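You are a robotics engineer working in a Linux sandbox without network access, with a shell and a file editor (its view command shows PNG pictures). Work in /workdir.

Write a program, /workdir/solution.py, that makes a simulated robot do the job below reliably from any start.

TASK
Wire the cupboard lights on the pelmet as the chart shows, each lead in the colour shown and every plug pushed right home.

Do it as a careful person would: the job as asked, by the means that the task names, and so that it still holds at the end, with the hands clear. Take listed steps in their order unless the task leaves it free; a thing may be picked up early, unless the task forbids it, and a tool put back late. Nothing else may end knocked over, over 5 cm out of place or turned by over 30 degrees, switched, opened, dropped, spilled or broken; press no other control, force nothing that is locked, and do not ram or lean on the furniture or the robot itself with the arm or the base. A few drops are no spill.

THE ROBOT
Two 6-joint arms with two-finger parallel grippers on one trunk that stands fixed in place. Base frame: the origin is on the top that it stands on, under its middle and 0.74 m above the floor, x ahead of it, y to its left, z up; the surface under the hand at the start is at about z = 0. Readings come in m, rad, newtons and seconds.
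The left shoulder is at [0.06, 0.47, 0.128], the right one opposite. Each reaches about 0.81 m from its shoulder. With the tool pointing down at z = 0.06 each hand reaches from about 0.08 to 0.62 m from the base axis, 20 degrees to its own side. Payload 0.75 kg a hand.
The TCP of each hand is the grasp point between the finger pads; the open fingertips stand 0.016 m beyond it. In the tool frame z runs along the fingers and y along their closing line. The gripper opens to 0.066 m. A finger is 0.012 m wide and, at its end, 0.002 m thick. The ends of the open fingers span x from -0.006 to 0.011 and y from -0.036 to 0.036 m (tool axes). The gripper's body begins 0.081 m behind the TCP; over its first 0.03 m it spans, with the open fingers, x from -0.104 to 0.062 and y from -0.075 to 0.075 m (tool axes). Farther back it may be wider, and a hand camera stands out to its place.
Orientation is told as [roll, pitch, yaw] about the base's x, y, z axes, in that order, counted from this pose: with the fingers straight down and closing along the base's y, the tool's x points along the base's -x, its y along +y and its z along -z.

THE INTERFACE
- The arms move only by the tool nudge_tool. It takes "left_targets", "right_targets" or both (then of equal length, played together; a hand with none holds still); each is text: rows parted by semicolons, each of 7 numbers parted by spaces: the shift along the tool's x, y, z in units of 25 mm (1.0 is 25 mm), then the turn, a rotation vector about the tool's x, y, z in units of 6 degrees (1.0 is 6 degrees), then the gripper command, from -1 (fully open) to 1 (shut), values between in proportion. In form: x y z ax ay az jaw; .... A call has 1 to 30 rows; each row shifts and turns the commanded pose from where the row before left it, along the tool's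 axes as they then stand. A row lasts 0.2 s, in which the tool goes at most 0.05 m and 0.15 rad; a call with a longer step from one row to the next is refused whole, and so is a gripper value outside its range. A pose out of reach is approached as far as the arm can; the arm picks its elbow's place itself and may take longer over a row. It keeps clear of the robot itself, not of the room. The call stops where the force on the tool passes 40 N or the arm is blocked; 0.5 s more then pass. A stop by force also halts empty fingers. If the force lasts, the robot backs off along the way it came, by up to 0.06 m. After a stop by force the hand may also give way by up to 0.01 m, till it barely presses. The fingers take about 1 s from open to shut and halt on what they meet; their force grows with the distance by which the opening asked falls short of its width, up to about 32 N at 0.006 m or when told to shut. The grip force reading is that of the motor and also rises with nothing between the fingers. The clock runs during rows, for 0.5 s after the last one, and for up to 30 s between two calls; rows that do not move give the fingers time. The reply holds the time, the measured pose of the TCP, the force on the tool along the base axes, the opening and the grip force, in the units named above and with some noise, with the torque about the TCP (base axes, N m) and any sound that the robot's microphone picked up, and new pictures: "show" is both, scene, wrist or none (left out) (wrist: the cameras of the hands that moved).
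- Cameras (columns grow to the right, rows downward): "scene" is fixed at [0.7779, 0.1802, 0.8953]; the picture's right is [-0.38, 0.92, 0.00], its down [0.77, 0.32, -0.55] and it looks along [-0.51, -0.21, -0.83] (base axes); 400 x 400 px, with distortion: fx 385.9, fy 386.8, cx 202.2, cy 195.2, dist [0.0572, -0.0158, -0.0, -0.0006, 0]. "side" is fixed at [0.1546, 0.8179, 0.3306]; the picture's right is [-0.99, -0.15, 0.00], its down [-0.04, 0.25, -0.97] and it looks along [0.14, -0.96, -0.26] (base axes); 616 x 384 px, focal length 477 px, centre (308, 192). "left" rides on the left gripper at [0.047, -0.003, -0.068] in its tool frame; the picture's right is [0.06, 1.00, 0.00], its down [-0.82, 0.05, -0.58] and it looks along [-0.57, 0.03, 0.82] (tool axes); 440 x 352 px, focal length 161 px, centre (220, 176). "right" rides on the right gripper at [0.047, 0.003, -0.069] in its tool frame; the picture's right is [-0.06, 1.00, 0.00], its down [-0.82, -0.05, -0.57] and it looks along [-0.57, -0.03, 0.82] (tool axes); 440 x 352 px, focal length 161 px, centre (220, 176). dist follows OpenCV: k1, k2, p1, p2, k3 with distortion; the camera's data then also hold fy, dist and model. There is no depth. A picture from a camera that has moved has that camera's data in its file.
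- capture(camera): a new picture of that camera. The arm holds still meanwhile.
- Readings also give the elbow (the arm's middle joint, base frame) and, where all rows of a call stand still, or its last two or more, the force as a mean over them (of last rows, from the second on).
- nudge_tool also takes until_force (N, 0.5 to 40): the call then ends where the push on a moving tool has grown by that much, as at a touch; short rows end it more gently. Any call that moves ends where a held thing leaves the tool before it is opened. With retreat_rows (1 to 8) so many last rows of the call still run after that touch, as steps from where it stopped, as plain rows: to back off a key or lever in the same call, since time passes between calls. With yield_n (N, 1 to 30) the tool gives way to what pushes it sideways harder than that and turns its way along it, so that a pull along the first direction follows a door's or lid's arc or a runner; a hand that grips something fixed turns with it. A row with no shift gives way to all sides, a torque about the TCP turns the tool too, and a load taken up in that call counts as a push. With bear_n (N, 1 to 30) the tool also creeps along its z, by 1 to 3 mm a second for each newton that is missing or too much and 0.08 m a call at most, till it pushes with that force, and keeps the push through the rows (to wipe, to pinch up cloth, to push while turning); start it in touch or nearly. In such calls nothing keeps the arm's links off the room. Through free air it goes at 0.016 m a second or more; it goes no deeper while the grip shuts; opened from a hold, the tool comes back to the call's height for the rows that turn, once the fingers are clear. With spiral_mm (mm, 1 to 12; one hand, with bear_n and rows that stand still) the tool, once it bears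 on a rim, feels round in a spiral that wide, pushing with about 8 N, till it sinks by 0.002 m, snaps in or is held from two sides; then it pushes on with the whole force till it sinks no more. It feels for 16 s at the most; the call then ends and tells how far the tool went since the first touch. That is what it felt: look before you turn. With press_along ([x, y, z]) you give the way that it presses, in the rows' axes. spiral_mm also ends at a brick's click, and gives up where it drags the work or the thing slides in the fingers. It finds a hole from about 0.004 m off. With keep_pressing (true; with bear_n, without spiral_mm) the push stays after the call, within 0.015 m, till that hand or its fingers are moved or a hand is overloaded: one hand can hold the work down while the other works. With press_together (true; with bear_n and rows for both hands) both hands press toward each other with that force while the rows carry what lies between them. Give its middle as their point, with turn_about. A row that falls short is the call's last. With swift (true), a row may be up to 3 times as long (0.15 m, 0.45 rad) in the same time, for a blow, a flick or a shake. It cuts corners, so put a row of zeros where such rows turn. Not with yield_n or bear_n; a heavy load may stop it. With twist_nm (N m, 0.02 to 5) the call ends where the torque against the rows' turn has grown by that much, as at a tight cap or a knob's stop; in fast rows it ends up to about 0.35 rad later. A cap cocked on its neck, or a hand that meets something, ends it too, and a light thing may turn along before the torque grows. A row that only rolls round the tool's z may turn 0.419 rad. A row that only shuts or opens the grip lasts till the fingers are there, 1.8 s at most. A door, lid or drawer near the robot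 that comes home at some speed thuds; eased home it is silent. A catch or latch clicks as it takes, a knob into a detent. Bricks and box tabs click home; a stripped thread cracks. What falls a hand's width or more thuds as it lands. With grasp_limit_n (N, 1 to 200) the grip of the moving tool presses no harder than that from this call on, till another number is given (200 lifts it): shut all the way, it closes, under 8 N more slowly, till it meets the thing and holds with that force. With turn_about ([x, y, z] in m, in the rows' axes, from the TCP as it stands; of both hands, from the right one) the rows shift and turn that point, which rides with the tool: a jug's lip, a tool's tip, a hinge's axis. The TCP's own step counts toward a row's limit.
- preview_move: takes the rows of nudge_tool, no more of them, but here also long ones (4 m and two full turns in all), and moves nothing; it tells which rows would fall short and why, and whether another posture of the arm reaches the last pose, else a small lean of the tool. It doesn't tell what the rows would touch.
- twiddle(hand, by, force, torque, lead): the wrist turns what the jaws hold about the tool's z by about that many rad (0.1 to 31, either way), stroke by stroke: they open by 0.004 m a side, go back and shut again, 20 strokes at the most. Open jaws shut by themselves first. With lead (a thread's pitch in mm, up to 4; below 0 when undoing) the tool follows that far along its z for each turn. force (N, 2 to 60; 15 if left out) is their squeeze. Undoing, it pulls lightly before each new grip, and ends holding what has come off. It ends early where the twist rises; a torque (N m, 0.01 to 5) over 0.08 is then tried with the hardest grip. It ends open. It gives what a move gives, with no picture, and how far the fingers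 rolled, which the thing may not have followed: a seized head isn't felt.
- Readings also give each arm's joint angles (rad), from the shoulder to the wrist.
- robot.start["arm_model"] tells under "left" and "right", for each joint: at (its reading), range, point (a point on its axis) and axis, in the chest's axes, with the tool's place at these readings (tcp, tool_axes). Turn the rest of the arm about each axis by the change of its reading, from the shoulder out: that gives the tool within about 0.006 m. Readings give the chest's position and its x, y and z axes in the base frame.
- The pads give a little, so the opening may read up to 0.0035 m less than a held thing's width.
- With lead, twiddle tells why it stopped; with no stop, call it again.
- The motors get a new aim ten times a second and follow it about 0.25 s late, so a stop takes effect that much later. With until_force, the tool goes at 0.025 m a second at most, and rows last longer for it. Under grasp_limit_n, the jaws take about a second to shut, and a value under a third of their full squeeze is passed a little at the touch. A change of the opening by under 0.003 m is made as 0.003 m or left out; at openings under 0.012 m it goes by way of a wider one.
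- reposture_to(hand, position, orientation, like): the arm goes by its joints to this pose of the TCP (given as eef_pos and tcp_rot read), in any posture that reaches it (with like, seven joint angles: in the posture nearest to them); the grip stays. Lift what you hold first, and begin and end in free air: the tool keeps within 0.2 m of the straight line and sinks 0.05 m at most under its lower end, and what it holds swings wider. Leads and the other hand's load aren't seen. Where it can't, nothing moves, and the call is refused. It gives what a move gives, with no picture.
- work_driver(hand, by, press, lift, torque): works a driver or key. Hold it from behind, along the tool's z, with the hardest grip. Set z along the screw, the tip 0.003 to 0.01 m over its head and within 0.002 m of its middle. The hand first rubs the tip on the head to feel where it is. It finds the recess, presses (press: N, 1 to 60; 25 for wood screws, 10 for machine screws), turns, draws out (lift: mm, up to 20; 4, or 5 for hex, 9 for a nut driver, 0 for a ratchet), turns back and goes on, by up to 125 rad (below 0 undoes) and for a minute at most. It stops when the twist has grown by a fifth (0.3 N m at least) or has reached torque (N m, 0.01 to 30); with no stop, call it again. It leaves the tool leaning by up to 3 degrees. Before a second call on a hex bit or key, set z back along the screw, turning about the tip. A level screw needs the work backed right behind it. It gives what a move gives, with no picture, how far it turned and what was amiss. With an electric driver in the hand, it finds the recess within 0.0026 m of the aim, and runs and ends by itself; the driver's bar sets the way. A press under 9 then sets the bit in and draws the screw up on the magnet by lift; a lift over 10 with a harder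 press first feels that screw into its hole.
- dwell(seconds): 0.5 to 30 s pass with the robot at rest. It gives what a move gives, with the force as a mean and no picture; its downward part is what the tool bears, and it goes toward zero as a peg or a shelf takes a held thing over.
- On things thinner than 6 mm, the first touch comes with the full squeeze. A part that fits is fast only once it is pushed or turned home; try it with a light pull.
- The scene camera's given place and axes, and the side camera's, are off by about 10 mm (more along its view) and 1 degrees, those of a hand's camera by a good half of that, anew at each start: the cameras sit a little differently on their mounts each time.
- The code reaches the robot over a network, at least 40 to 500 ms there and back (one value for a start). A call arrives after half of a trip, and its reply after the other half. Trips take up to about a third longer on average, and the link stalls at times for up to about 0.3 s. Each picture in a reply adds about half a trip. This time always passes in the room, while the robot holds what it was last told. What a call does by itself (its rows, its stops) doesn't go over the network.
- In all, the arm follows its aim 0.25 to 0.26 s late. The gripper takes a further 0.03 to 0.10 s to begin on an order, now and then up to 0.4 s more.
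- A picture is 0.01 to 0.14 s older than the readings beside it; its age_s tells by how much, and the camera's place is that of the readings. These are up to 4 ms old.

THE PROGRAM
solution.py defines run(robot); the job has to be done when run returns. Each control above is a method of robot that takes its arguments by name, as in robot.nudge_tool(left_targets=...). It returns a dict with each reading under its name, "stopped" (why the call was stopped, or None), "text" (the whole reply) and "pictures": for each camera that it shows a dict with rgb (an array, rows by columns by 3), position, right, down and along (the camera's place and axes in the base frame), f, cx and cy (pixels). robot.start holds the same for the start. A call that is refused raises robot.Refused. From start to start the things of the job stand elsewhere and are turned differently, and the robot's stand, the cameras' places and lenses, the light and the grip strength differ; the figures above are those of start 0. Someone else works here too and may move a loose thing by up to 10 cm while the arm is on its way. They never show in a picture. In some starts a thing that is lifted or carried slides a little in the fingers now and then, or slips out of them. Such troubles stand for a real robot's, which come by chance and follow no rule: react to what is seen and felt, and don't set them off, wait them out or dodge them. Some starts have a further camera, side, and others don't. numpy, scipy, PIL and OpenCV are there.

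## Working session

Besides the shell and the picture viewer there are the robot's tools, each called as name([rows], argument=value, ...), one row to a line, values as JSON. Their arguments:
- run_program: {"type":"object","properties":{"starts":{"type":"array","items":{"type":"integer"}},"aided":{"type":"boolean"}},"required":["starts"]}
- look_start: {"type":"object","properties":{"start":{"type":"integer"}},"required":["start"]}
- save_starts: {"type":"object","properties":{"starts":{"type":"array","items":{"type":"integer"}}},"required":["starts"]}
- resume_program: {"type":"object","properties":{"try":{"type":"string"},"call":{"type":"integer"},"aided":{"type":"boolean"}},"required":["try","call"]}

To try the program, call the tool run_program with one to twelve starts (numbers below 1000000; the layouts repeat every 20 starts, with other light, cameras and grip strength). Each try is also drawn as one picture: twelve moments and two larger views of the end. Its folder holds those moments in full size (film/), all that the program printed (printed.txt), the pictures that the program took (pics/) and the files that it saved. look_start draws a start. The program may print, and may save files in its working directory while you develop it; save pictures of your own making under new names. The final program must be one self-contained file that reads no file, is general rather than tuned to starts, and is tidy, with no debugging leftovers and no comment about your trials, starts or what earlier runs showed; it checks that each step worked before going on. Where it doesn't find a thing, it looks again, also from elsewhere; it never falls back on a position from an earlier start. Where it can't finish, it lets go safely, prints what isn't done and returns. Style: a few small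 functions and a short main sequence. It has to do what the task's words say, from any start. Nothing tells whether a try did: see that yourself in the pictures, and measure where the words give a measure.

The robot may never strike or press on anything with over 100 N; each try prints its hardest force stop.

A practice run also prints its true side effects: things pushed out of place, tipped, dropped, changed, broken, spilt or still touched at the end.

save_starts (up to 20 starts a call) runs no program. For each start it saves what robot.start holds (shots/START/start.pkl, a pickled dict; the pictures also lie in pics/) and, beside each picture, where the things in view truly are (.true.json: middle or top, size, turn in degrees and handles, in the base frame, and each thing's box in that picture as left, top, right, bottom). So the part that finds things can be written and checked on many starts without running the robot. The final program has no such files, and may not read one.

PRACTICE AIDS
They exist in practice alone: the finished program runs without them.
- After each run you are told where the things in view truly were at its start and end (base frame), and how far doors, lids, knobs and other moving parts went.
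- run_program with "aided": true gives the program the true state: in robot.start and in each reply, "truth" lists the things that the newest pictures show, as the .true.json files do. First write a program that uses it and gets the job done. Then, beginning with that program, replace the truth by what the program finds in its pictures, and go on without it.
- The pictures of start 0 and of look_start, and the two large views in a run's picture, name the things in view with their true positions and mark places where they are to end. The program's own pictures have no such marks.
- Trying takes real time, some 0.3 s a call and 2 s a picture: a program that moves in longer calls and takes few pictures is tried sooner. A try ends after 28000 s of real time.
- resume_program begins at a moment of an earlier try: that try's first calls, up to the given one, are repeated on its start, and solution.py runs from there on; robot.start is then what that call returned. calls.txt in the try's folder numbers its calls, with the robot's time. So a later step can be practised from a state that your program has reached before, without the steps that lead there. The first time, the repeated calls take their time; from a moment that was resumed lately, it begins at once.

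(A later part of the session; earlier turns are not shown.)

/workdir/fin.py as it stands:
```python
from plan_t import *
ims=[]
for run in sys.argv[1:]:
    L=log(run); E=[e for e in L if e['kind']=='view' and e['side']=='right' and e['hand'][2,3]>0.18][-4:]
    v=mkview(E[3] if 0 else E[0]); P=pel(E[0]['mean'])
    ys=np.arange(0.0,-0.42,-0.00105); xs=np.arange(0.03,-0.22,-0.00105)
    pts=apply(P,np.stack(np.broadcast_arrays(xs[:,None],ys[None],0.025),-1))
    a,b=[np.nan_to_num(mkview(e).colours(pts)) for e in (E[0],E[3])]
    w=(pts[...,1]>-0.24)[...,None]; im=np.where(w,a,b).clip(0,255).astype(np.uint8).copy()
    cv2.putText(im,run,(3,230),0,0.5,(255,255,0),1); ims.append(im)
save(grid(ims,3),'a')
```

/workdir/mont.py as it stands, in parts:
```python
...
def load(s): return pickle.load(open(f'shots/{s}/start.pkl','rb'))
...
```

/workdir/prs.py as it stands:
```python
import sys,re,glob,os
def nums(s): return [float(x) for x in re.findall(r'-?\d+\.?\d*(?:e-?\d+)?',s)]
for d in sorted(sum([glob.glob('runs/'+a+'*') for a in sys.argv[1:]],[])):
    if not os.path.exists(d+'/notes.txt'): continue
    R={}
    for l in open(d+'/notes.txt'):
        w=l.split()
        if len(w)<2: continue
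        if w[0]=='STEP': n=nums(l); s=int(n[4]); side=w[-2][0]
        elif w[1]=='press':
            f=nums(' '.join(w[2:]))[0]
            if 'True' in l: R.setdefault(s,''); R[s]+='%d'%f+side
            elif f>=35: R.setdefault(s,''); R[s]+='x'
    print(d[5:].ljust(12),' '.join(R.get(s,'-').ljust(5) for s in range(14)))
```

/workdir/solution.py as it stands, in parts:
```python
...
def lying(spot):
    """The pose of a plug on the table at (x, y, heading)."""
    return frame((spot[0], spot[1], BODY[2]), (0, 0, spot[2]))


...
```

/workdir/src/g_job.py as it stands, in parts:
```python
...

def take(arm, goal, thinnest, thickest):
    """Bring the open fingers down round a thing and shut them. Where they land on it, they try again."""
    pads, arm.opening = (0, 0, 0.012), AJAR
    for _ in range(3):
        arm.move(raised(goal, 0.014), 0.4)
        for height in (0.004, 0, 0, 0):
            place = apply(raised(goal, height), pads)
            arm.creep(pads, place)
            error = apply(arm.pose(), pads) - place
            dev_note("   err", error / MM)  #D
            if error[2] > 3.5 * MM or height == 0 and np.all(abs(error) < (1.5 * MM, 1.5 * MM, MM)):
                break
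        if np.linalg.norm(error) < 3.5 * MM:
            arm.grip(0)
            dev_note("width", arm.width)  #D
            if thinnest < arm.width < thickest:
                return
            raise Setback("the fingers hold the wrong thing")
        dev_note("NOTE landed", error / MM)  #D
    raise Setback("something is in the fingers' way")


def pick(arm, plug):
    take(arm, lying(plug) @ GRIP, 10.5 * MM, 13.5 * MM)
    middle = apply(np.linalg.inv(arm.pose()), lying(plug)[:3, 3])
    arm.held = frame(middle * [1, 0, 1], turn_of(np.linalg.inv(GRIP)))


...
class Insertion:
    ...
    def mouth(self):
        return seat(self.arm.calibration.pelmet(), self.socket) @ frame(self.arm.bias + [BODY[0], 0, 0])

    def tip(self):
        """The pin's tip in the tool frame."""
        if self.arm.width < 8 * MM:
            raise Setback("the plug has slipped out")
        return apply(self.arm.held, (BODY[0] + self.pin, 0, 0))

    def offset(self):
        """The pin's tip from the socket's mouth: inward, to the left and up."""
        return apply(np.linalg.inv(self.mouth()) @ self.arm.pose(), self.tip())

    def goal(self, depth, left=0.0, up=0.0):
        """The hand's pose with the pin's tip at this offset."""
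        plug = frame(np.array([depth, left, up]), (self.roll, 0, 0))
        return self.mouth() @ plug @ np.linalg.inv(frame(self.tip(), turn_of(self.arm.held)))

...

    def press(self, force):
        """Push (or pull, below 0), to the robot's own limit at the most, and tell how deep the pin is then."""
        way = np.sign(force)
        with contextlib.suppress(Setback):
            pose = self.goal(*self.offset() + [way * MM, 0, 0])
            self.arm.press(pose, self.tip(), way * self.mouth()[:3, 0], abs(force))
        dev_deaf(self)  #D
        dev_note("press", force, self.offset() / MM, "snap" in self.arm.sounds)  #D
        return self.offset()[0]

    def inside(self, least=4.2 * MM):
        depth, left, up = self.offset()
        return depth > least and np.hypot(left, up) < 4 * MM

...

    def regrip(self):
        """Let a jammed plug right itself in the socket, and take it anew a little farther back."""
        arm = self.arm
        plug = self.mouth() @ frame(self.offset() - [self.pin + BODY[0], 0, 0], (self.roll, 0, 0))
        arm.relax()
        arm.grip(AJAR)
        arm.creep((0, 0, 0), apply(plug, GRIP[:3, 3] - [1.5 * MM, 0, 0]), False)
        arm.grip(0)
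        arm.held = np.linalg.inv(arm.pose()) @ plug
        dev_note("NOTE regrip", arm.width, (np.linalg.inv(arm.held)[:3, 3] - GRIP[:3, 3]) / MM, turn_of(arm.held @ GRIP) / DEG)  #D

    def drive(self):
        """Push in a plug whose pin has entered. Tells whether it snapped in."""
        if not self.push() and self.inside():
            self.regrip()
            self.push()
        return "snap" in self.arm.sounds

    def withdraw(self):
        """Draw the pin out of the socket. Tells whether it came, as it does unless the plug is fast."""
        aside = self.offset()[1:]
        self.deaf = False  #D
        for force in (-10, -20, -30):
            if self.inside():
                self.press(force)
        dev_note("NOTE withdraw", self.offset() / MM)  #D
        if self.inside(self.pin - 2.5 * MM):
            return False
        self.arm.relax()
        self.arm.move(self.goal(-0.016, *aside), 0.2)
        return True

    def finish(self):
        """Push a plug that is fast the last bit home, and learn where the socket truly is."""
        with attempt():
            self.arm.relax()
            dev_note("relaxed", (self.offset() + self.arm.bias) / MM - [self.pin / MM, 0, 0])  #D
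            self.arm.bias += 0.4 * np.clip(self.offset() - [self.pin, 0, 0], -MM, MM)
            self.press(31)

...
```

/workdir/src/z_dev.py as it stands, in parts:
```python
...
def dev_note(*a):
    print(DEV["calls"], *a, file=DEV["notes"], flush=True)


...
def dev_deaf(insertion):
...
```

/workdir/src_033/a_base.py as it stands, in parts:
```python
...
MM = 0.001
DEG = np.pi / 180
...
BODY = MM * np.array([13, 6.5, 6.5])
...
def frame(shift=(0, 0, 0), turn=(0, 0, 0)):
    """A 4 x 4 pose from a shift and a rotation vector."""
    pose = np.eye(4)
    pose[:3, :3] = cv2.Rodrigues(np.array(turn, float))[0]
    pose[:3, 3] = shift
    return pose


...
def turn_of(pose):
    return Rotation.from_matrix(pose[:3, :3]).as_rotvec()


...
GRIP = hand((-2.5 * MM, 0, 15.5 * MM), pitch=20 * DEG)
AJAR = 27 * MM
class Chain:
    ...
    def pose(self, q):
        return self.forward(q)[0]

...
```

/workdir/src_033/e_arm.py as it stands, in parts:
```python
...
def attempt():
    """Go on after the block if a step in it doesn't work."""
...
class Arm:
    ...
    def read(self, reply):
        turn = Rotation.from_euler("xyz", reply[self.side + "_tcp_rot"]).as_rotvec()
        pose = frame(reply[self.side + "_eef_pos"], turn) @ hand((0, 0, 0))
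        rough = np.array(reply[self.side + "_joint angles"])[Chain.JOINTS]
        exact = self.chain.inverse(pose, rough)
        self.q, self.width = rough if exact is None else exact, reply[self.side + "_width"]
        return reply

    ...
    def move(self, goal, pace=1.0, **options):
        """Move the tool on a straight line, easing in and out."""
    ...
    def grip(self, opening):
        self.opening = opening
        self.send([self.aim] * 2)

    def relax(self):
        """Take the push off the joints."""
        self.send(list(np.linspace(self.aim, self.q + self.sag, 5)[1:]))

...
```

```bash
cd /workdir && python - <<'E'
p='src/g_job.py'; t=open(p).read()
a=t.index("    def press(self, force):"); b=t.index("    def inside(")
t=t[:a]+'''    def press(self, force):
        """Push, to the robot's own limit at the most, and tell how deep the pin is then."""
        with contextlib.suppress(Setback):
            self.arm.press(self.goal(*self.offset() + [MM, 0, 0]), self.tip(), self.mouth()[:3, 0], force)
        dev_deaf(self)  #D
        dev_note("press", force, self.offset() / MM, "snap" in self.arm.sounds)  #D
        return self.offset()[0]

'''+t[b:]
a=t.index("    def regrip(self):"); b=t.index("    def drive(")
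t=t[:a]+'''    def regrip(self):
        """Let a jammed plug right itself in the socket, and take it anew a little farther back."""
        plug = self.mouth() @ frame(self.offset() - [self.pin + BODY[0], 0, 0], (self.roll, 0, 0))
        self.arm.relax()
        self.arm.held = None
        self.arm.grip(AJAR)
        take(self.arm, plug @ frame((-1.5 * MM, 0, 0)) @ GRIP, 10.5 * MM, 13.5 * MM)
        self.arm.held = np.linalg.inv(self.arm.pose()) @ plug
        dev_note("NOTE regrip", self.arm.width, (np.linalg.inv(self.arm.held)[:3, 3] - GRIP[:3, 3]) / MM, turn_of(self.arm.held @ GRIP) / DEG)  #D

'''+t[b:]
a=t.index("    def withdraw(self):"); b=t.index("    def finish(")
t=t[:a]+'''    def withdraw(self):
        """Draw the pin out of the socket. Tells whether it came, as it does unless the plug is fast."""
        aside = self.offset()[1:]
        self.deaf = False  #D
        for _ in range(2):
            with attempt():
                self.arm.relax()
                self.arm.move(self.goal(-0.016, *aside), 0.2)
            dev_note("NOTE withdraw", self.offset() / MM)  #D
            if not self.inside(self.pin - 2.5 * MM):
                return True
        return False

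'''+t[b:]
open(p,'w').write(t)
E
python build.py JAM=0.5 DEAF=0.2; sed -n '/^class Insertion/,/^class Wiring/p' src/g_job.py | grep -v '#D$'
```

```text
1240 lines
class Insertion:
    """Putting the plug that an arm holds into a socket."""

    def __init__(self, arm, socket, roll, free):
        self.arm, self.pin, self.socket, self.roll, self.free = arm, PIN[COLOUR[socket]], socket, roll, free

    def mouth(self):
        return seat(self.arm.calibration.pelmet(), self.socket) @ frame(self.arm.bias + [BODY[0], 0, 0])

    def tip(self):
        """The pin's tip in the tool frame."""
        if self.arm.width < 8 * MM:
            raise Setback("the plug has slipped out")
        return apply(self.arm.held, (BODY[0] + self.pin, 0, 0))

    def offset(self):
        """The pin's tip from the socket's mouth: inward, to the left and up."""
        return apply(np.linalg.inv(self.mouth()) @ self.arm.pose(), self.tip())

    def goal(self, depth, left=0.0, up=0.0):
        """The hand's pose with the pin's tip at this offset."""
        plug = frame(np.array([depth, left, up]), (self.roll, 0, 0))
        return self.mouth() @ plug @ np.linalg.inv(frame(self.tip(), turn_of(self.arm.held)))

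    def sight(self):
        """Find the socket and the plug in one picture."""
        arm, spread = self.arm, np.array([2.5 * MM, 1 * MM, 0.7 * MM, 0.02, 0.09, 0.03])
        view = arm.look(self.free)
        arm.held = np.linalg.inv(arm.pose()) @ fit_plug(view, arm.pose() @ arm.held, spread)

    def shorten(self, excess):
        """The pin ends that much short of where it was thought: move the plug along the line of sight."""
        sight = self.tip() - self.arm.mount[:3, 3]
        self.arm.held = frame(-excess * sight / (sight @ self.arm.held[:3, 0])) @ self.arm.held

    def press(self, force):
        """Push, to the robot's own limit at the most, and tell how deep the pin is then."""
        with contextlib.suppress(Setback):
            self.arm.press(self.goal(*self.offset() + [MM, 0, 0]), self.tip(), self.mouth()[:3, 0], force)
        return self.offset()[0]

    def inside(self, least=4.2 * MM):
        depth, left, up = self.offset()
        return depth > least and np.hypot(left, up) < 4 * MM

    def enter(self, lift):
        """Creep up to the socket and on. Tells whether the pin went in."""
        for depth in (-5 * MM, -2 * MM, 5 * MM):
            self.arm.creep(self.tip(), apply(self.mouth(), (depth, 0, lift)), depth < 0)
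        return self.press(7) > 1.8 * MM and self.press(13) > 4.2 * MM

    def push(self):
        """Push harder and harder while the pin is in the socket. Tells whether the plug has snapped in."""
        for force in (17.5, 22, 26.5, 31, 35, 38):
            if "snap" not in self.arm.sounds and self.inside():
                self.press(force)
        return "snap" in self.arm.sounds

    def regrip(self):
        """Let a jammed plug right itself in the socket, and take it anew a little farther back."""
        plug = self.mouth() @ frame(self.offset() - [self.pin + BODY[0], 0, 0], (self.roll, 0, 0))
        self.arm.relax()
        self.arm.held = None
        self.arm.grip(AJAR)
        take(self.arm, plug @ frame((-1.5 * MM, 0, 0)) @ GRIP, 10.5 * MM, 13.5 * MM)
        self.arm.held = np.linalg.inv(self.arm.pose()) @ plug

    def drive(self):
        """Push in a plug whose pin has entered. Tells whether it snapped in."""
        if not self.push() and self.inside():
            self.regrip()
            self.push()
        return "snap" in self.arm.sounds

    def withdraw(self):
        """Draw the pin out of the socket. Tells whether it came, as it does unless the plug is fast."""
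        aside = self.offset()[1:]
        for _ in range(2):
            with attempt():
                self.arm.relax()
                self.arm.move(self.goal(-0.016, *aside), 0.2)
            if not self.inside(self.pin - 2.5 * MM):
                return True
        return False

    def finish(self):
        """Push a plug that is fast the last bit home, and learn where the socket truly is."""
        with attempt():
            self.arm.relax()
            self.arm.bias += 0.4 * np.clip(self.offset() - [self.pin, 0, 0], -MM, MM)
            self.press(31)

    def run(self):
        arm, drives = self.arm, 0
        arm.travel(self.goal(-0.022))
        self.sight()
        for lift in np.array([0, 0, -1.5, 1.5, -3, 3]) * MM:
            arm.move(self.goal(-0.010), 0.2)
            self.sight()
            entered = self.enter(lift)
            depth, drives = self.offset()[0], drives + entered
            if entered and self.drive() or not self.withdraw():
                return self.finish()
            if drives == 2:
                break
            if not entered:
                self.shorten(np.clip(depth - 0.5 * MM, -2 * MM, 2 * MM))
        raise Setback("the plug doesn't go in")


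class Wiring:
```

run_program(starts=[379,341,347])

```text
start 379: the program ran to its end; ended at 1888 s after 958 calls; force stops 12, the hardest at 47 N; side effects: none; picture: runs/038_start379/film.png
truly, at the start (base frame, m): red lead middle [0.114, 0.221, 0.004]; red plug middle [0.214, 0.287, 0.007], turned -70.0 degrees; red plug middle [0.232, 0.234, 0.007], turned -70.0 degrees; blue lead middle [0.194, 0.21, 0.003]; blue plug middle [0.304, 0.261, 0.007], turned -78.0 degrees; blue plug middle [0.316, 0.207, 0.007], turned -78.0 degrees; red lead middle [0.167, 0.122, 0.003]; red plug middle [0.287, 0.155, 0.007], turned -83.0 degrees; red plug middle [0.278, 0.099, 0.007], turned -84.0 degrees; white lead middle [0.158, 0.047, 0.003]; white plug middle [0.273, 0.036, 0.007], turned -111.0 degrees; white plug middle [0.266, -0.017, 0.007], turned -111.0 degrees; white lead middle [0.117, -0.126, 0.003]; white plug middle [0.23, -0.081, 0.007], turned -81.0 degrees; white plug middle [0.238, -0.136, 0.007], turned -81.0 degrees; blue lead middle [0.099, -0.241, 0.004]
truly, at the end (base frame, m): red lead middle [0.239, 0.279, 0.018]; red plug middle [0.352, 0.314, 0.034], turned -90.0 degrees; red plug middle [0.351, 0.248, 0.035], turned -90.0 degrees; blue lead middle [0.238, 0.118, 0.016]; blue plug middle [0.354, 0.146, 0.034], turned -90.0 degrees; blue plug middle [0.354, 0.083, 0.034], turned -90.0 degrees; red lead middle [0.248, 0.104, 0.015]; red plug middle [0.352, 0.212, 0.034], turned -90.0 degrees; red plug middle [0.352, -0.004, 0.034], turned -90.0 degrees; white lead middle [0.238, 0.007, 0.016]; white plug middle [0.354, 0.047, 0.034], turned -90.0 degrees; white plug middle [0.354, -0.04, 0.034], turned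 -90.0 degrees; white lead middle [0.238, -0.124, 0.016]; white plug middle [0.354, -0.076, 0.034], turned -90.0 degrees; white plug middle [0.354, -0.163, 0.034], turned -90.0 degrees; blue lead middle [0.237, -0.231, 0.015]
calls 958 robot s 1887 real s 3783

start 341: the program ran to its end; ended at 1300 s after 705 calls; force stops 12, the hardest at 45 N; side effects: none; picture: runs/038_start341/film.png
truly, at the start (base frame, m): red lead middle [0.181, 0.303, 0.003]; red plug middle [0.273, 0.379, 0.007], turned -64.0 degrees; red plug middle [0.297, 0.329, 0.007], turned -64.0 degrees; blue lead middle [0.096, 0.204, 0.004]; blue plug middle [0.207, 0.253, 0.007], turned -79.0 degrees; blue plug middle [0.217, 0.198, 0.007], turned -79.0 degrees; red lead middle [0.167, 0.165, 0.003]; red plug middle [0.284, 0.141, 0.007], turned -115.0 degrees; red plug middle [0.26, 0.09, 0.007], turned -115.0 degrees; white lead middle [0.161, -0.036, 0.003]; white plug middle [0.274, 0.009, 0.007], turned -82.0 degrees; white plug middle [0.282, -0.046, 0.007], turned -82.0 degrees; white lead middle [0.176, -0.159, 0.003]; white plug middle [0.288, -0.11, 0.007], turned -79.0 degrees; white plug middle [0.297, -0.165, 0.007], turned -80.0 degrees; blue lead middle [0.103, -0.23, 0.003]
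truly, at the end (base frame, m): red lead middle [0.238, 0.275, 0.016]; red plug middle [0.352, 0.314, 0.034], turned -90.0 degrees; red plug middle [0.352, 0.248, 0.034], turned -90.0 degrees; blue lead middle [0.238, 0.108, 0.017]; blue plug middle [0.354, 0.146, 0.034], turned -90.0 degrees; blue plug middle [0.354, 0.083, 0.034], turned -90.0 degrees; red lead middle [0.248, 0.102, 0.017]; red plug middle [0.352, 0.212, 0.034], turned -90.0 degrees; red plug middle [0.352, -0.004, 0.034], turned -90.0 degrees; white lead middle [0.238, 0.008, 0.015]; white plug middle [0.354, 0.047, 0.034], turned -90.0 degrees; white plug middle [0.354, -0.04, 0.034], turned -90.0 degrees; white lead middle [0.238, -0.116, 0.016]; white plug middle [0.354, -0.076, 0.034], turned -90.0 degrees; white plug middle [0.354, -0.163, 0.034], turned -90.0 degrees; blue lead middle [0.238, -0.226, 0.015]
calls 705 robot s 1300 real s 2495

start 347: the program ran to its end; ended at 1583 s after 861 calls; force stops 17, the hardest at 48 N; side effects: none; picture: runs/038_start347/film.png
truly, at the start (base frame, m): red lead middle [0.247, 0.308, 0.003]; red plug middle [0.342, 0.38, 0.007], turned -66.0 degrees; red plug middle [0.364, 0.329, 0.007], turned -66.0 degrees; blue lead middle [0.263, 0.155, 0.003]; blue plug middle [0.356, 0.231, 0.007], turned -66.0 degrees; blue plug middle [0.383, 0.182, 0.007], turned -64.0 degrees; red lead middle [0.224, 0.104, 0.004]; red plug middle [0.343, 0.115, 0.007], turned -98.0 degrees; red plug middle [0.335, 0.059, 0.007], turned -98.0 degrees; white lead middle [0.299, -0.044, 0.003]; white plug middle [0.408, 0.008, 0.007], turned -78.0 degrees; white plug middle [0.42, -0.046, 0.007], turned -78.0 degrees; white lead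 middle [0.298, -0.161, 0.003]; white plug middle [0.401, -0.097, 0.007], turned -71.0 degrees; white plug middle [0.418, -0.15, 0.007], turned -73.0 degrees; blue lead middle [0.285, -0.223, 0.003]
truly, at the end (base frame, m): red lead middle [0.337, 0.275, 0.015]; red plug middle [0.452, 0.314, 0.033], turned -90.0 degrees; red plug middle [0.451, 0.248, 0.033], turned -90.0 degrees; blue lead middle [0.338, 0.108, 0.016]; blue plug middle [0.454, 0.146, 0.034], turned -90.0 degrees; blue plug middle [0.454, 0.083, 0.034], turned -90.0 degrees; red lead middle [0.348, 0.104, 0.016]; red plug middle [0.452, 0.212, 0.034], turned -90.0 degrees; red plug middle [0.451, -0.004, 0.034], turned -91.0 degrees; white lead middle [0.367, -0.001, 0.03]; white plug middle [0.454, 0.047, 0.034], turned -90.0 degrees; white plug middle [0.454, -0.04, 0.034], turned -90.0 degrees; white lead middle [0.34, -0.136, 0.016]; white plug middle [0.454, -0.076, 0.034], turned -90.0 degrees; white plug middle [0.454, -0.163, 0.034], turned -90.0 degrees; blue lead middle [0.338, -0.224, 0.015]
calls 861 robot s 1583 real s 3074
```

```bash
cd /workdir; for r in 379 341 347; do echo == $r; grep -h "STEP\|NOTE test deaf\|NOTE regrip\|NOTE withdraw\|SETBACK\|INSPECT\|NOTE tow\|pop" runs/038_start$r/notes.txt | grep -v ">> stopped" | cut -c1-90 | awk '/^STEP/{h=$0; next}{if(h){print h; h=""} print "   ",$0}' | head -64; done; python prs.py 038; python fin.py 038_start379 038_start341 038_start347
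```

```text
== 379
STEP white [ 0.273  0.037 -0.314  1.062] 5 left -0.0
    75 NOTE regrip 0.0119 [-1.848 -0.752 -0.04 ] [ 1.429 -0.786 -0.429]
STEP white [ 0.27  -0.02  -0.209  1.018] 7 right 0.0
    109 NOTE test deaf
    117 NOTE regrip 0.0119 [-1.605  0.16  -0.29 ] [-1.356 -0.651  0.24 ]
    125 NOTE withdraw [14.838 -1.606  0.644]
    127    >> None ['heard: pop']
    127 NOTE withdraw [-22.592   3.156  -5.227]
    135 NOTE withdraw [-16.187   2.242  -2.423]
    187 INSPECT [3, 5, 6, 6, 8, 0, 10, 0, 7, 7, 5, 6, 4, 2] free [0, 1, 2, 3, 4, 6, 8, 9, 10, 
STEP red [0.304 0.106 0.209 0.831] 6 left -0.0
    231 NOTE regrip 0.0119 [-1.378 -0.707 -0.624] [ 1.246 -0.746 -0.365]
STEP blue [0.314 0.21  0.209 0.945] 4 left -0.0
    277 NOTE regrip 0.0119 [-0.723 -0.421  1.106] [ 1.065 -0.701 -0.204]
STEP blue [0.301 0.264 0.209 0.942] 3 left -0.0
    356 NOTE regrip 0.0119 [-1.068 -0.091  0.243] [ 1.384 -1.017 -0.495]
STEP white [ 0.242 -0.14  -0.105  0.369] 10 right 0.0
    395 NOTE withdraw [-17.051   2.406  -0.572]
STEP white [ 0.233 -0.078  0.524  1.086] 8 right 0.0
    448 NOTE regrip 0.0119 [-1.157  0.175 -0.156] [-1.469 -1.038  0.378]
STEP red [0.211 0.29  0.419 0.797] 0 left -0.0
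    484 NOTE test deaf
    487 NOTE withdraw [-16.217  -0.064  -1.869]
    502 NOTE regrip 0.0119 [-2.718  0.232 -1.915] [ 1.688 -2.37  -0.664]
STEP red [0.276 0.179 0.    0.818] 1 left -0.0
    535 NOTE tow [172. 198.] [131. 185.] [15.]
STEP red [ 0.182  0.162 -1.047  0.79 ] 1 left -0.0
    583 NOTE regrip 0.0119 [-0.398 -0.016  0.296] [ 1.174 -1.258 -0.421]
STEP blue [ 0.176 -0.268  0.419  0.74 ] 12 right 0.0
    628 NOTE regrip 0.0119 [0.263 1.094 2.26 ] [-1.205 -1.429  0.229]
STEP blue [ 0.247 -0.212 -0.209  0.847] 11 right 0.0
    669 NOTE regrip 0.0119 [-0.231 -0.198  0.328] [-1.626 -1.248  0.286]
STEP white [ 0.208 -0.296 -0.628  0.682] 9 right 0.0
    702 NOTE tow [ 145. -266.] [ 138. -226.] [15.]
STEP white [ 0.175 -0.369 -0.314  1.144] 13 right 0.0
    725 SETBACK the hand would meet the robot's body
    728 SETBACK the cable can't be reached
STEP white [ 0.175 -0.369 -0.314  1.186] 13 right 0.0
    742 SETBACK the hand would meet the robot's body
    745 SETBACK the cable can't be reached
STEP white [ 0.152 -0.23   0.105  1.015] 9 right 0.0
    773 NOTE tow [ 107. -235.] [ 130. -200.] [15.]
STEP white [ 0.174 -0.369 -0.314  1.165] 13 right 0.0
    796 SETBACK the hand would meet the robot's body
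    799 SETBACK the cable can't be reached
STEP white [ 0.124 -0.199  0.209  1.104] 9 right 0.0
    829 NOTE test deaf
    831 NOTE withdraw [-15.736   0.664  -7.191]
    839 NOTE withdraw [-16.291   2.161  -1.508]
STEP white [ 0.181 -0.362 -1.361  1.162] 13 right 0.0
    864 SETBACK the hand would meet the robot's body
    871 NOTE tow [ 165. -281.] [ 130. -276.] [15.]
STEP white [ 0.129 -0.274 -0.838  1.191] 13 right 0.0
    958 INSPECT [0, 0, 0, 0, 0, 0, 0, 0, 0, 0, 0, 0, 0, 0] free []
== 341
STEP white [0.278 0.008 0.105 0.972] 5 left -0.0
    74 NOTE regrip 0.012 [-1.75   0.427 -1.032] [ 1.214 -0.675 -0.429]
STEP white [ 0.288 -0.05  -0.105  0.776] 7 right 0.0
    111 NOTE withdraw [-16.381   2.712  -7.333]
    119 NOTE withdraw [-16.145   3.599  -2.546]
    134 NOTE regrip 0.012 [-1.563  0.928 -0.704] [-1.297 -0.59   0.432]
STEP white [ 0.292 -0.11   0.209  1.095] 8 right 0.0
    175 NOTE regrip 0.012 [-1.961  0.17   0.167] [-1.227 -0.737  0.417]
STEP white [ 0.302 -0.166  0.     1.032] 10 right 0.0
    216 NOTE regrip 0.0118 [-1.174  0.567 -0.05 ] [-1.592 -1.133  0.575]
STEP blue [0.22  0.199 0.419 0.899] 4 left -0.0
    288 NOTE test deaf
    295 NOTE regrip 0.012 [-1.708  0.449  0.398] [ 1.701 -0.889 -0.455]
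    303    >> None ['heard: pop']
    303 NOTE withdraw [-15.651  -2.529  -4.579]
    353 INSPECT [3, 5, 6, 5, 0, 0, 0, 0, 0, 5, 0, 6, 4, 2] free [0, 1, 2, 3, 9, 11, 12, 13]
STEP red [0.28  0.381 0.419 0.901] 0 left -0.0
    501 NOTE regrip 0.012 [-0.655  0.539  0.471] [ 1.447 -1.812 -0.145]
STEP blue [ 0.216 -0.219 -0.105  0.704] 11 right 0.0
    542 NOTE regrip 0.012 [-0.983 -0.126  0.758] [-1.45  -1.428  0.388]
STEP white [ 0.251 -0.38  -1.047  1.131] 13 right 0.0
    660 NOTE regrip 0.012 [-1.781  0.564 -0.292] [-1.243 -2.366  0.733]
    705 INSPECT [0, 0, 0, 0, 0, 0, 0, 0, 0, 0, 0, 0, 0, 0] free []
== 347
STEP blue [ 0.405 -0.254  0.     0.787] 12 right 0.0
    111 NOTE regrip 0.012 [-1.267  0.764  0.587] [-0.74  -1.835  0.627]
STEP blue [ 0.405 -0.201  0.     0.776] 11 right 0.0
    149 NOTE test deaf
    162 NOTE regrip 0.0118 [-1.587  0.645 -0.271] [-0.955 -1.133  0.383]
    170    >> None ['heard: pop']
    170 NOTE withdraw [-16.15   -1.09   -4.416]
    222 INSPECT [3, 7, 6, 5, 6, 0, 10, 11, 9, 7, 5, 0, 0, 2] free [0, 1, 2, 3, 4, 6, 7, 8, 9, 
STEP white [ 0.425 -0.156  0.209  1.077] 10 right 0.0
    265 NOTE regrip 0.0118 [-1.148  1.268  0.626] [-0.987 -1.082  0.175]
STEP white [ 0.449 -0.074  0.209  1.152] 7 right 0.0
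    318 SETBACK the plug lies too near the pelmet
    325 NOTE tow [ 377. -111.] [ 376. -142.] [15.]
STEP white [ 0.376 -0.142  0.     0.2  ] 7 right 0.0
    348 SETBACK the plug isn't there
STEP red [0.35  0.113 0.524 0.645] 2 left -0.0
    442 NOTE regrip 0.0118 [-0.866  1.     0.502] [ 1.013 -1.493 -0.04 ]
STEP white [ 0.449 -0.071  0.314  1.055] 7 right 0.0
    570 SETBACK the plug lies too near the pelmet
    577 NOTE tow [383. -81.] [375. -54.] [15.]
STEP white [ 0.374 -0.086 -0.628  1.109] 7 right 0.0
    620 NOTE withdraw [-15.535  -0.833  -9.106]
STEP white [ 0.348 -0.122  0.524  1.116] 8 right 0.0
    660 NOTE test deaf
    662 NOTE withdraw [-15.735   2.334  -6.056]
    676 NOTE regrip 0.012 [-2.032  1.245  1.8  ] [-1.148 -0.864 -0.155]
STEP white [ 0.326 -0.33  -0.524  1.168] 9 right 0.0
    713 NOTE test deaf
    720 NOTE regrip 0.012 [-1.552  0.886 -0.432] [-0.794 -0.826  0.206]
    728    >> None ['heard: pop']
    728 NOTE withdraw [-16.495  -0.795  -5.126]
    778 INSPECT [0, 0, 0, 0, 0, 0, 0, 0, 0, 0, 0, 0, 0, 2] free [13]
STEP white [ 0.3   -0.375 -1.257  1.129] 13 right 0.0
    861 INSPECT [0, 0, 0, 0, 0, 0, 0, 0, 0, 0, 0, 0, 0, 0] free []
038_start341 17l31l 17l31l 17l31l 17l31l xx13l31l 22l31l 26l31l 17r31r 17r31r 26r31r 17r31r 17r31r 31r31r 22r31r
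038_start347 22l31l 22l31l 17l31l 26l31l 35l31l 17l31l 17r31r 13r31r 22r31r xx13r31r 17r31r xxxx22r31r 31r31r 26r31r
038_start379 17l31l 26l31l 22l31l 22l31l 17l31l 17l31l 22l31l xx22r31r 17r31r 17r31r 22r31r 17r31r 17r31r 22r31r
```

View /workdir/v/a.png

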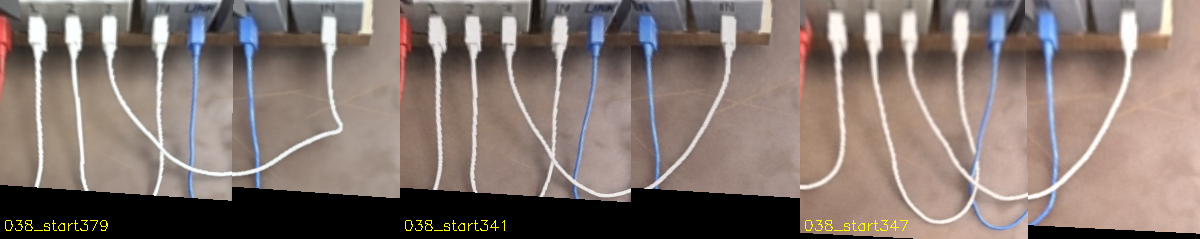

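```bash
cd /workdir && cp -r src src_038 && ls shots | head -30 && python - <<'E'
import cv2,glob,numpy as np
fs=[sorted(glob.glob(f'shots/{s}/pics/*'))for s in (0,)]
print(fs)
E
```

```text
0
1
10
11
12
13
14
15
16
17
18
19
2
3
4
5
6
7
8
9
[['shots/0/pics/000_left.json', 'shots/0/pics/000_left.png', 'shots/0/pics/000_left.true.json', 'shots/0/pics/000_right.json', 'shots/0/pics/000_right.png', 'shots/0/pics/000_right.true.json', 'shots/0/pics/000_scene.json', 'shots/0/pics/000_scene.png', 'shots/0/pics/000_scene.true.json', 'shots/0/pics/000_side.json', 'shots/0/pics/000_side.png', 'shots/0/pics/000_side.true.json']]
```

View /workdir/runs/038_start347/film.png

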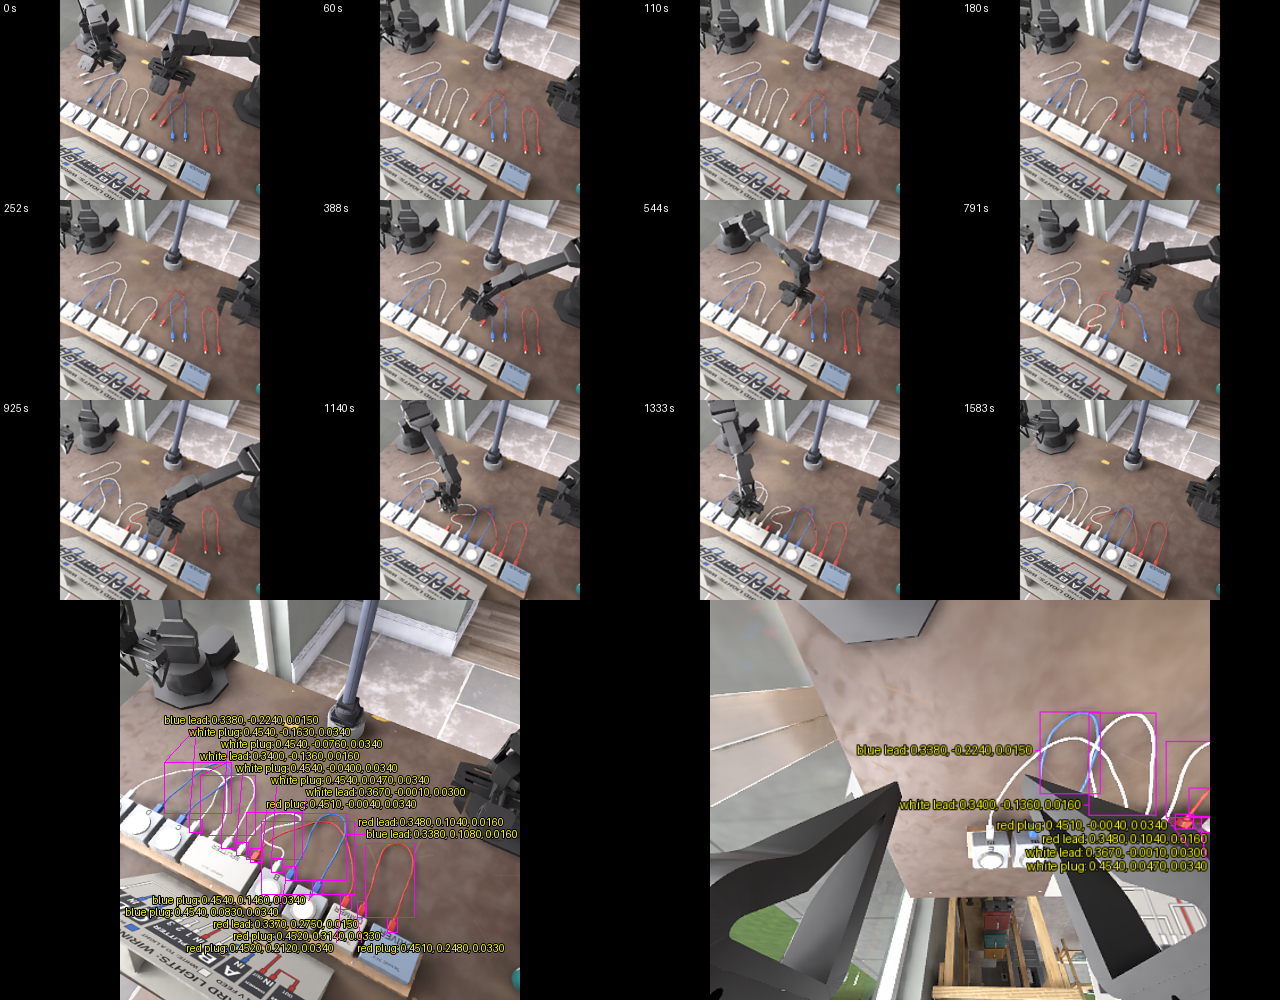

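```bash
cd /workdir && python - <<'E'
import cv2,numpy as np
ims=[]
for s in range(20):
    im=cv2.imread(f'shots/{s}/pics/000_scene.png')
    im=im[200:400,0:330][::-1,::-1]
    im=np.ascontiguousarray(im); cv2.putText(im,str(s),(3,190),0,0.6,(0,255,255),2); ims.append(im)
cv2.imwrite('v/a.png',np.vstack([np.hstack(ims[i:i+5]) for i in range(0,20,5)]))
E
```

```text
(no output)
```

View /workdir/v/a.png

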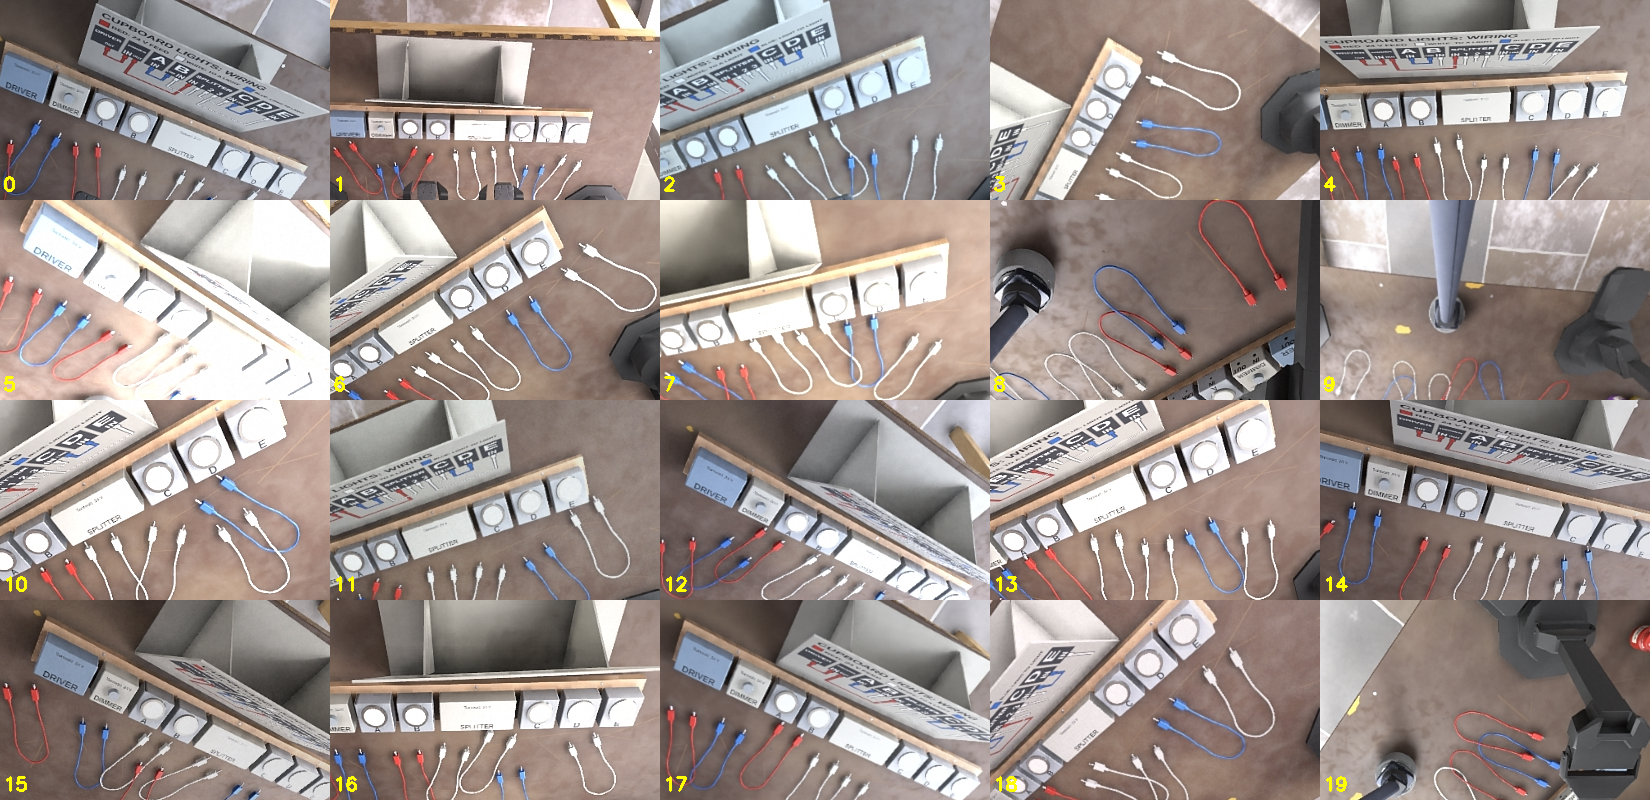

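```bash
cd /workdir && python - <<'E'
import cv2,numpy as np,glob,re,pickle
runs={}
for f in sorted(glob.glob('runs/0[23]*_start*/log.pkl')):
    runs[int(re.search(r'start(\d+)',f).group(1))%20]=f
print(sorted(runs))
ims=[]
for s in (1,3,5,6,7,8,9,10,12,15,16,18,19,0):
    L=pickle.load(open(runs[s],'rb'))
    S=[e for e in L if e['kind']=='shot']
    pair=[S[0]['picture']['rgb'],[e for e in S if e['side']=='right'][0]['picture']['rgb']]
    if s==1: cv2.imwrite('v/b.png',np.hstack(pair)[...,::-1])
E
```

```text
[0, 1, 2, 3, 4, 5, 6, 7, 8, 9, 10, 11, 12, 13, 14, 15, 16, 17, 18, 19]
```

View /workdir/v/b.png

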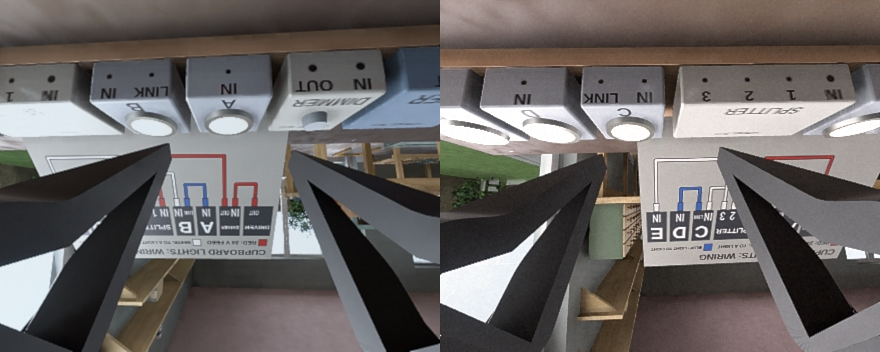

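```bash
cd /workdir && python - <<'E'
import cv2,numpy as np,glob,re,pickle
runs={}
for f in sorted(glob.glob('runs/0[23]*_start*/log.pkl')):
    runs[int(re.search(r'start(\d+)',f).group(1))%20]=f
ims=[]
for s in range(20):
    L=pickle.load(open(runs[s],'rb'))
    S=[e for e in L if e['kind']=='shot']
    pair=[S[0]['picture']['rgb'],[e for e in S if e['side']=='right'][0]['picture']['rgb']]
    im=np.hstack([p[125:255,:][::-1,::-1] for p in pair])[...,::-1].copy()
    cv2.putText(im,str(s),(3,20),0,0.6,(0,255,255),2); ims.append(im)
cv2.imwrite('v/a.png',np.vstack([np.hstack(ims[i:i+2]) for i in range(0,20,2)]))
E
```

```text
(no output)
```

View /workdir/v/a.png

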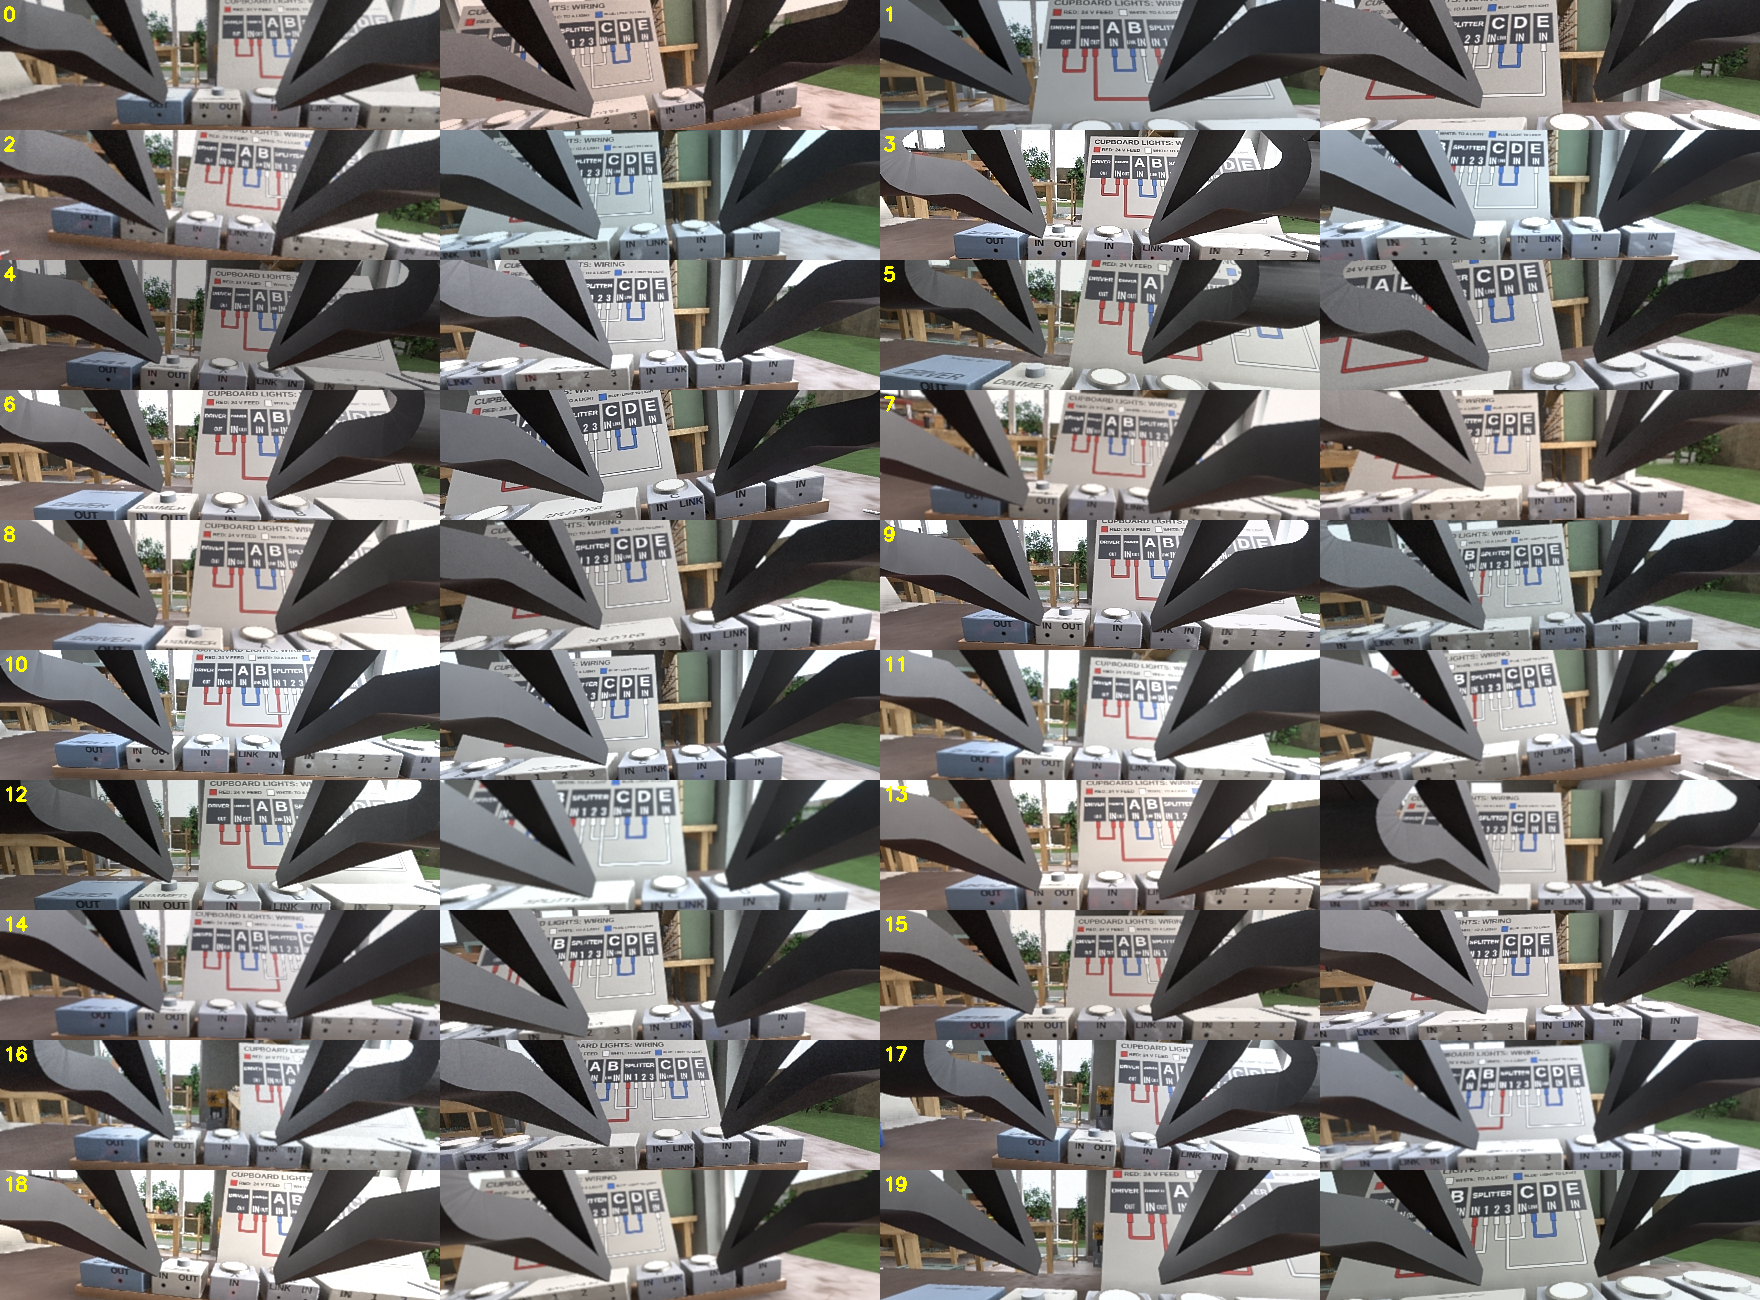

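```bash
cd /workdir && python - <<'E'
p='src/g_job.py'; t=open(p).read()
t=t.replace('def take(arm, goal, thinnest, thickest):','def take(arm, goal, thinnest=10.5 * MM, thickest=13.5 * MM):')
t=t.replace('take(arm, lying(plug) @ GRIP, 10.5 * MM, 13.5 * MM)','take(arm, lying(plug) @ GRIP)')
t=t.replace('@ GRIP, 10.5 * MM, 13.5 * MM)','@ GRIP)')
t=t.replace('''    def inside(self, least=4.2 * MM):
''','''    def inside(self, least=4.2 * MM):
        """Whether the pin is that deep in the socket."""
''')
open(p,'w').write(t)
E
python build.py final && awk 'length>120' solution.py | wc -l; grep -n "dev_\|#D\|#F\|ADVERSE\|open(\|pickle\|truth\|deaf" solution.py; python -m pyflakes solution.py 2>&1 | head; cp solution.py final_v3.py; rm -rf src_039; cp -r src src_039
```

```text
1103 lines
0
python3.13: No module named pyflakes
```

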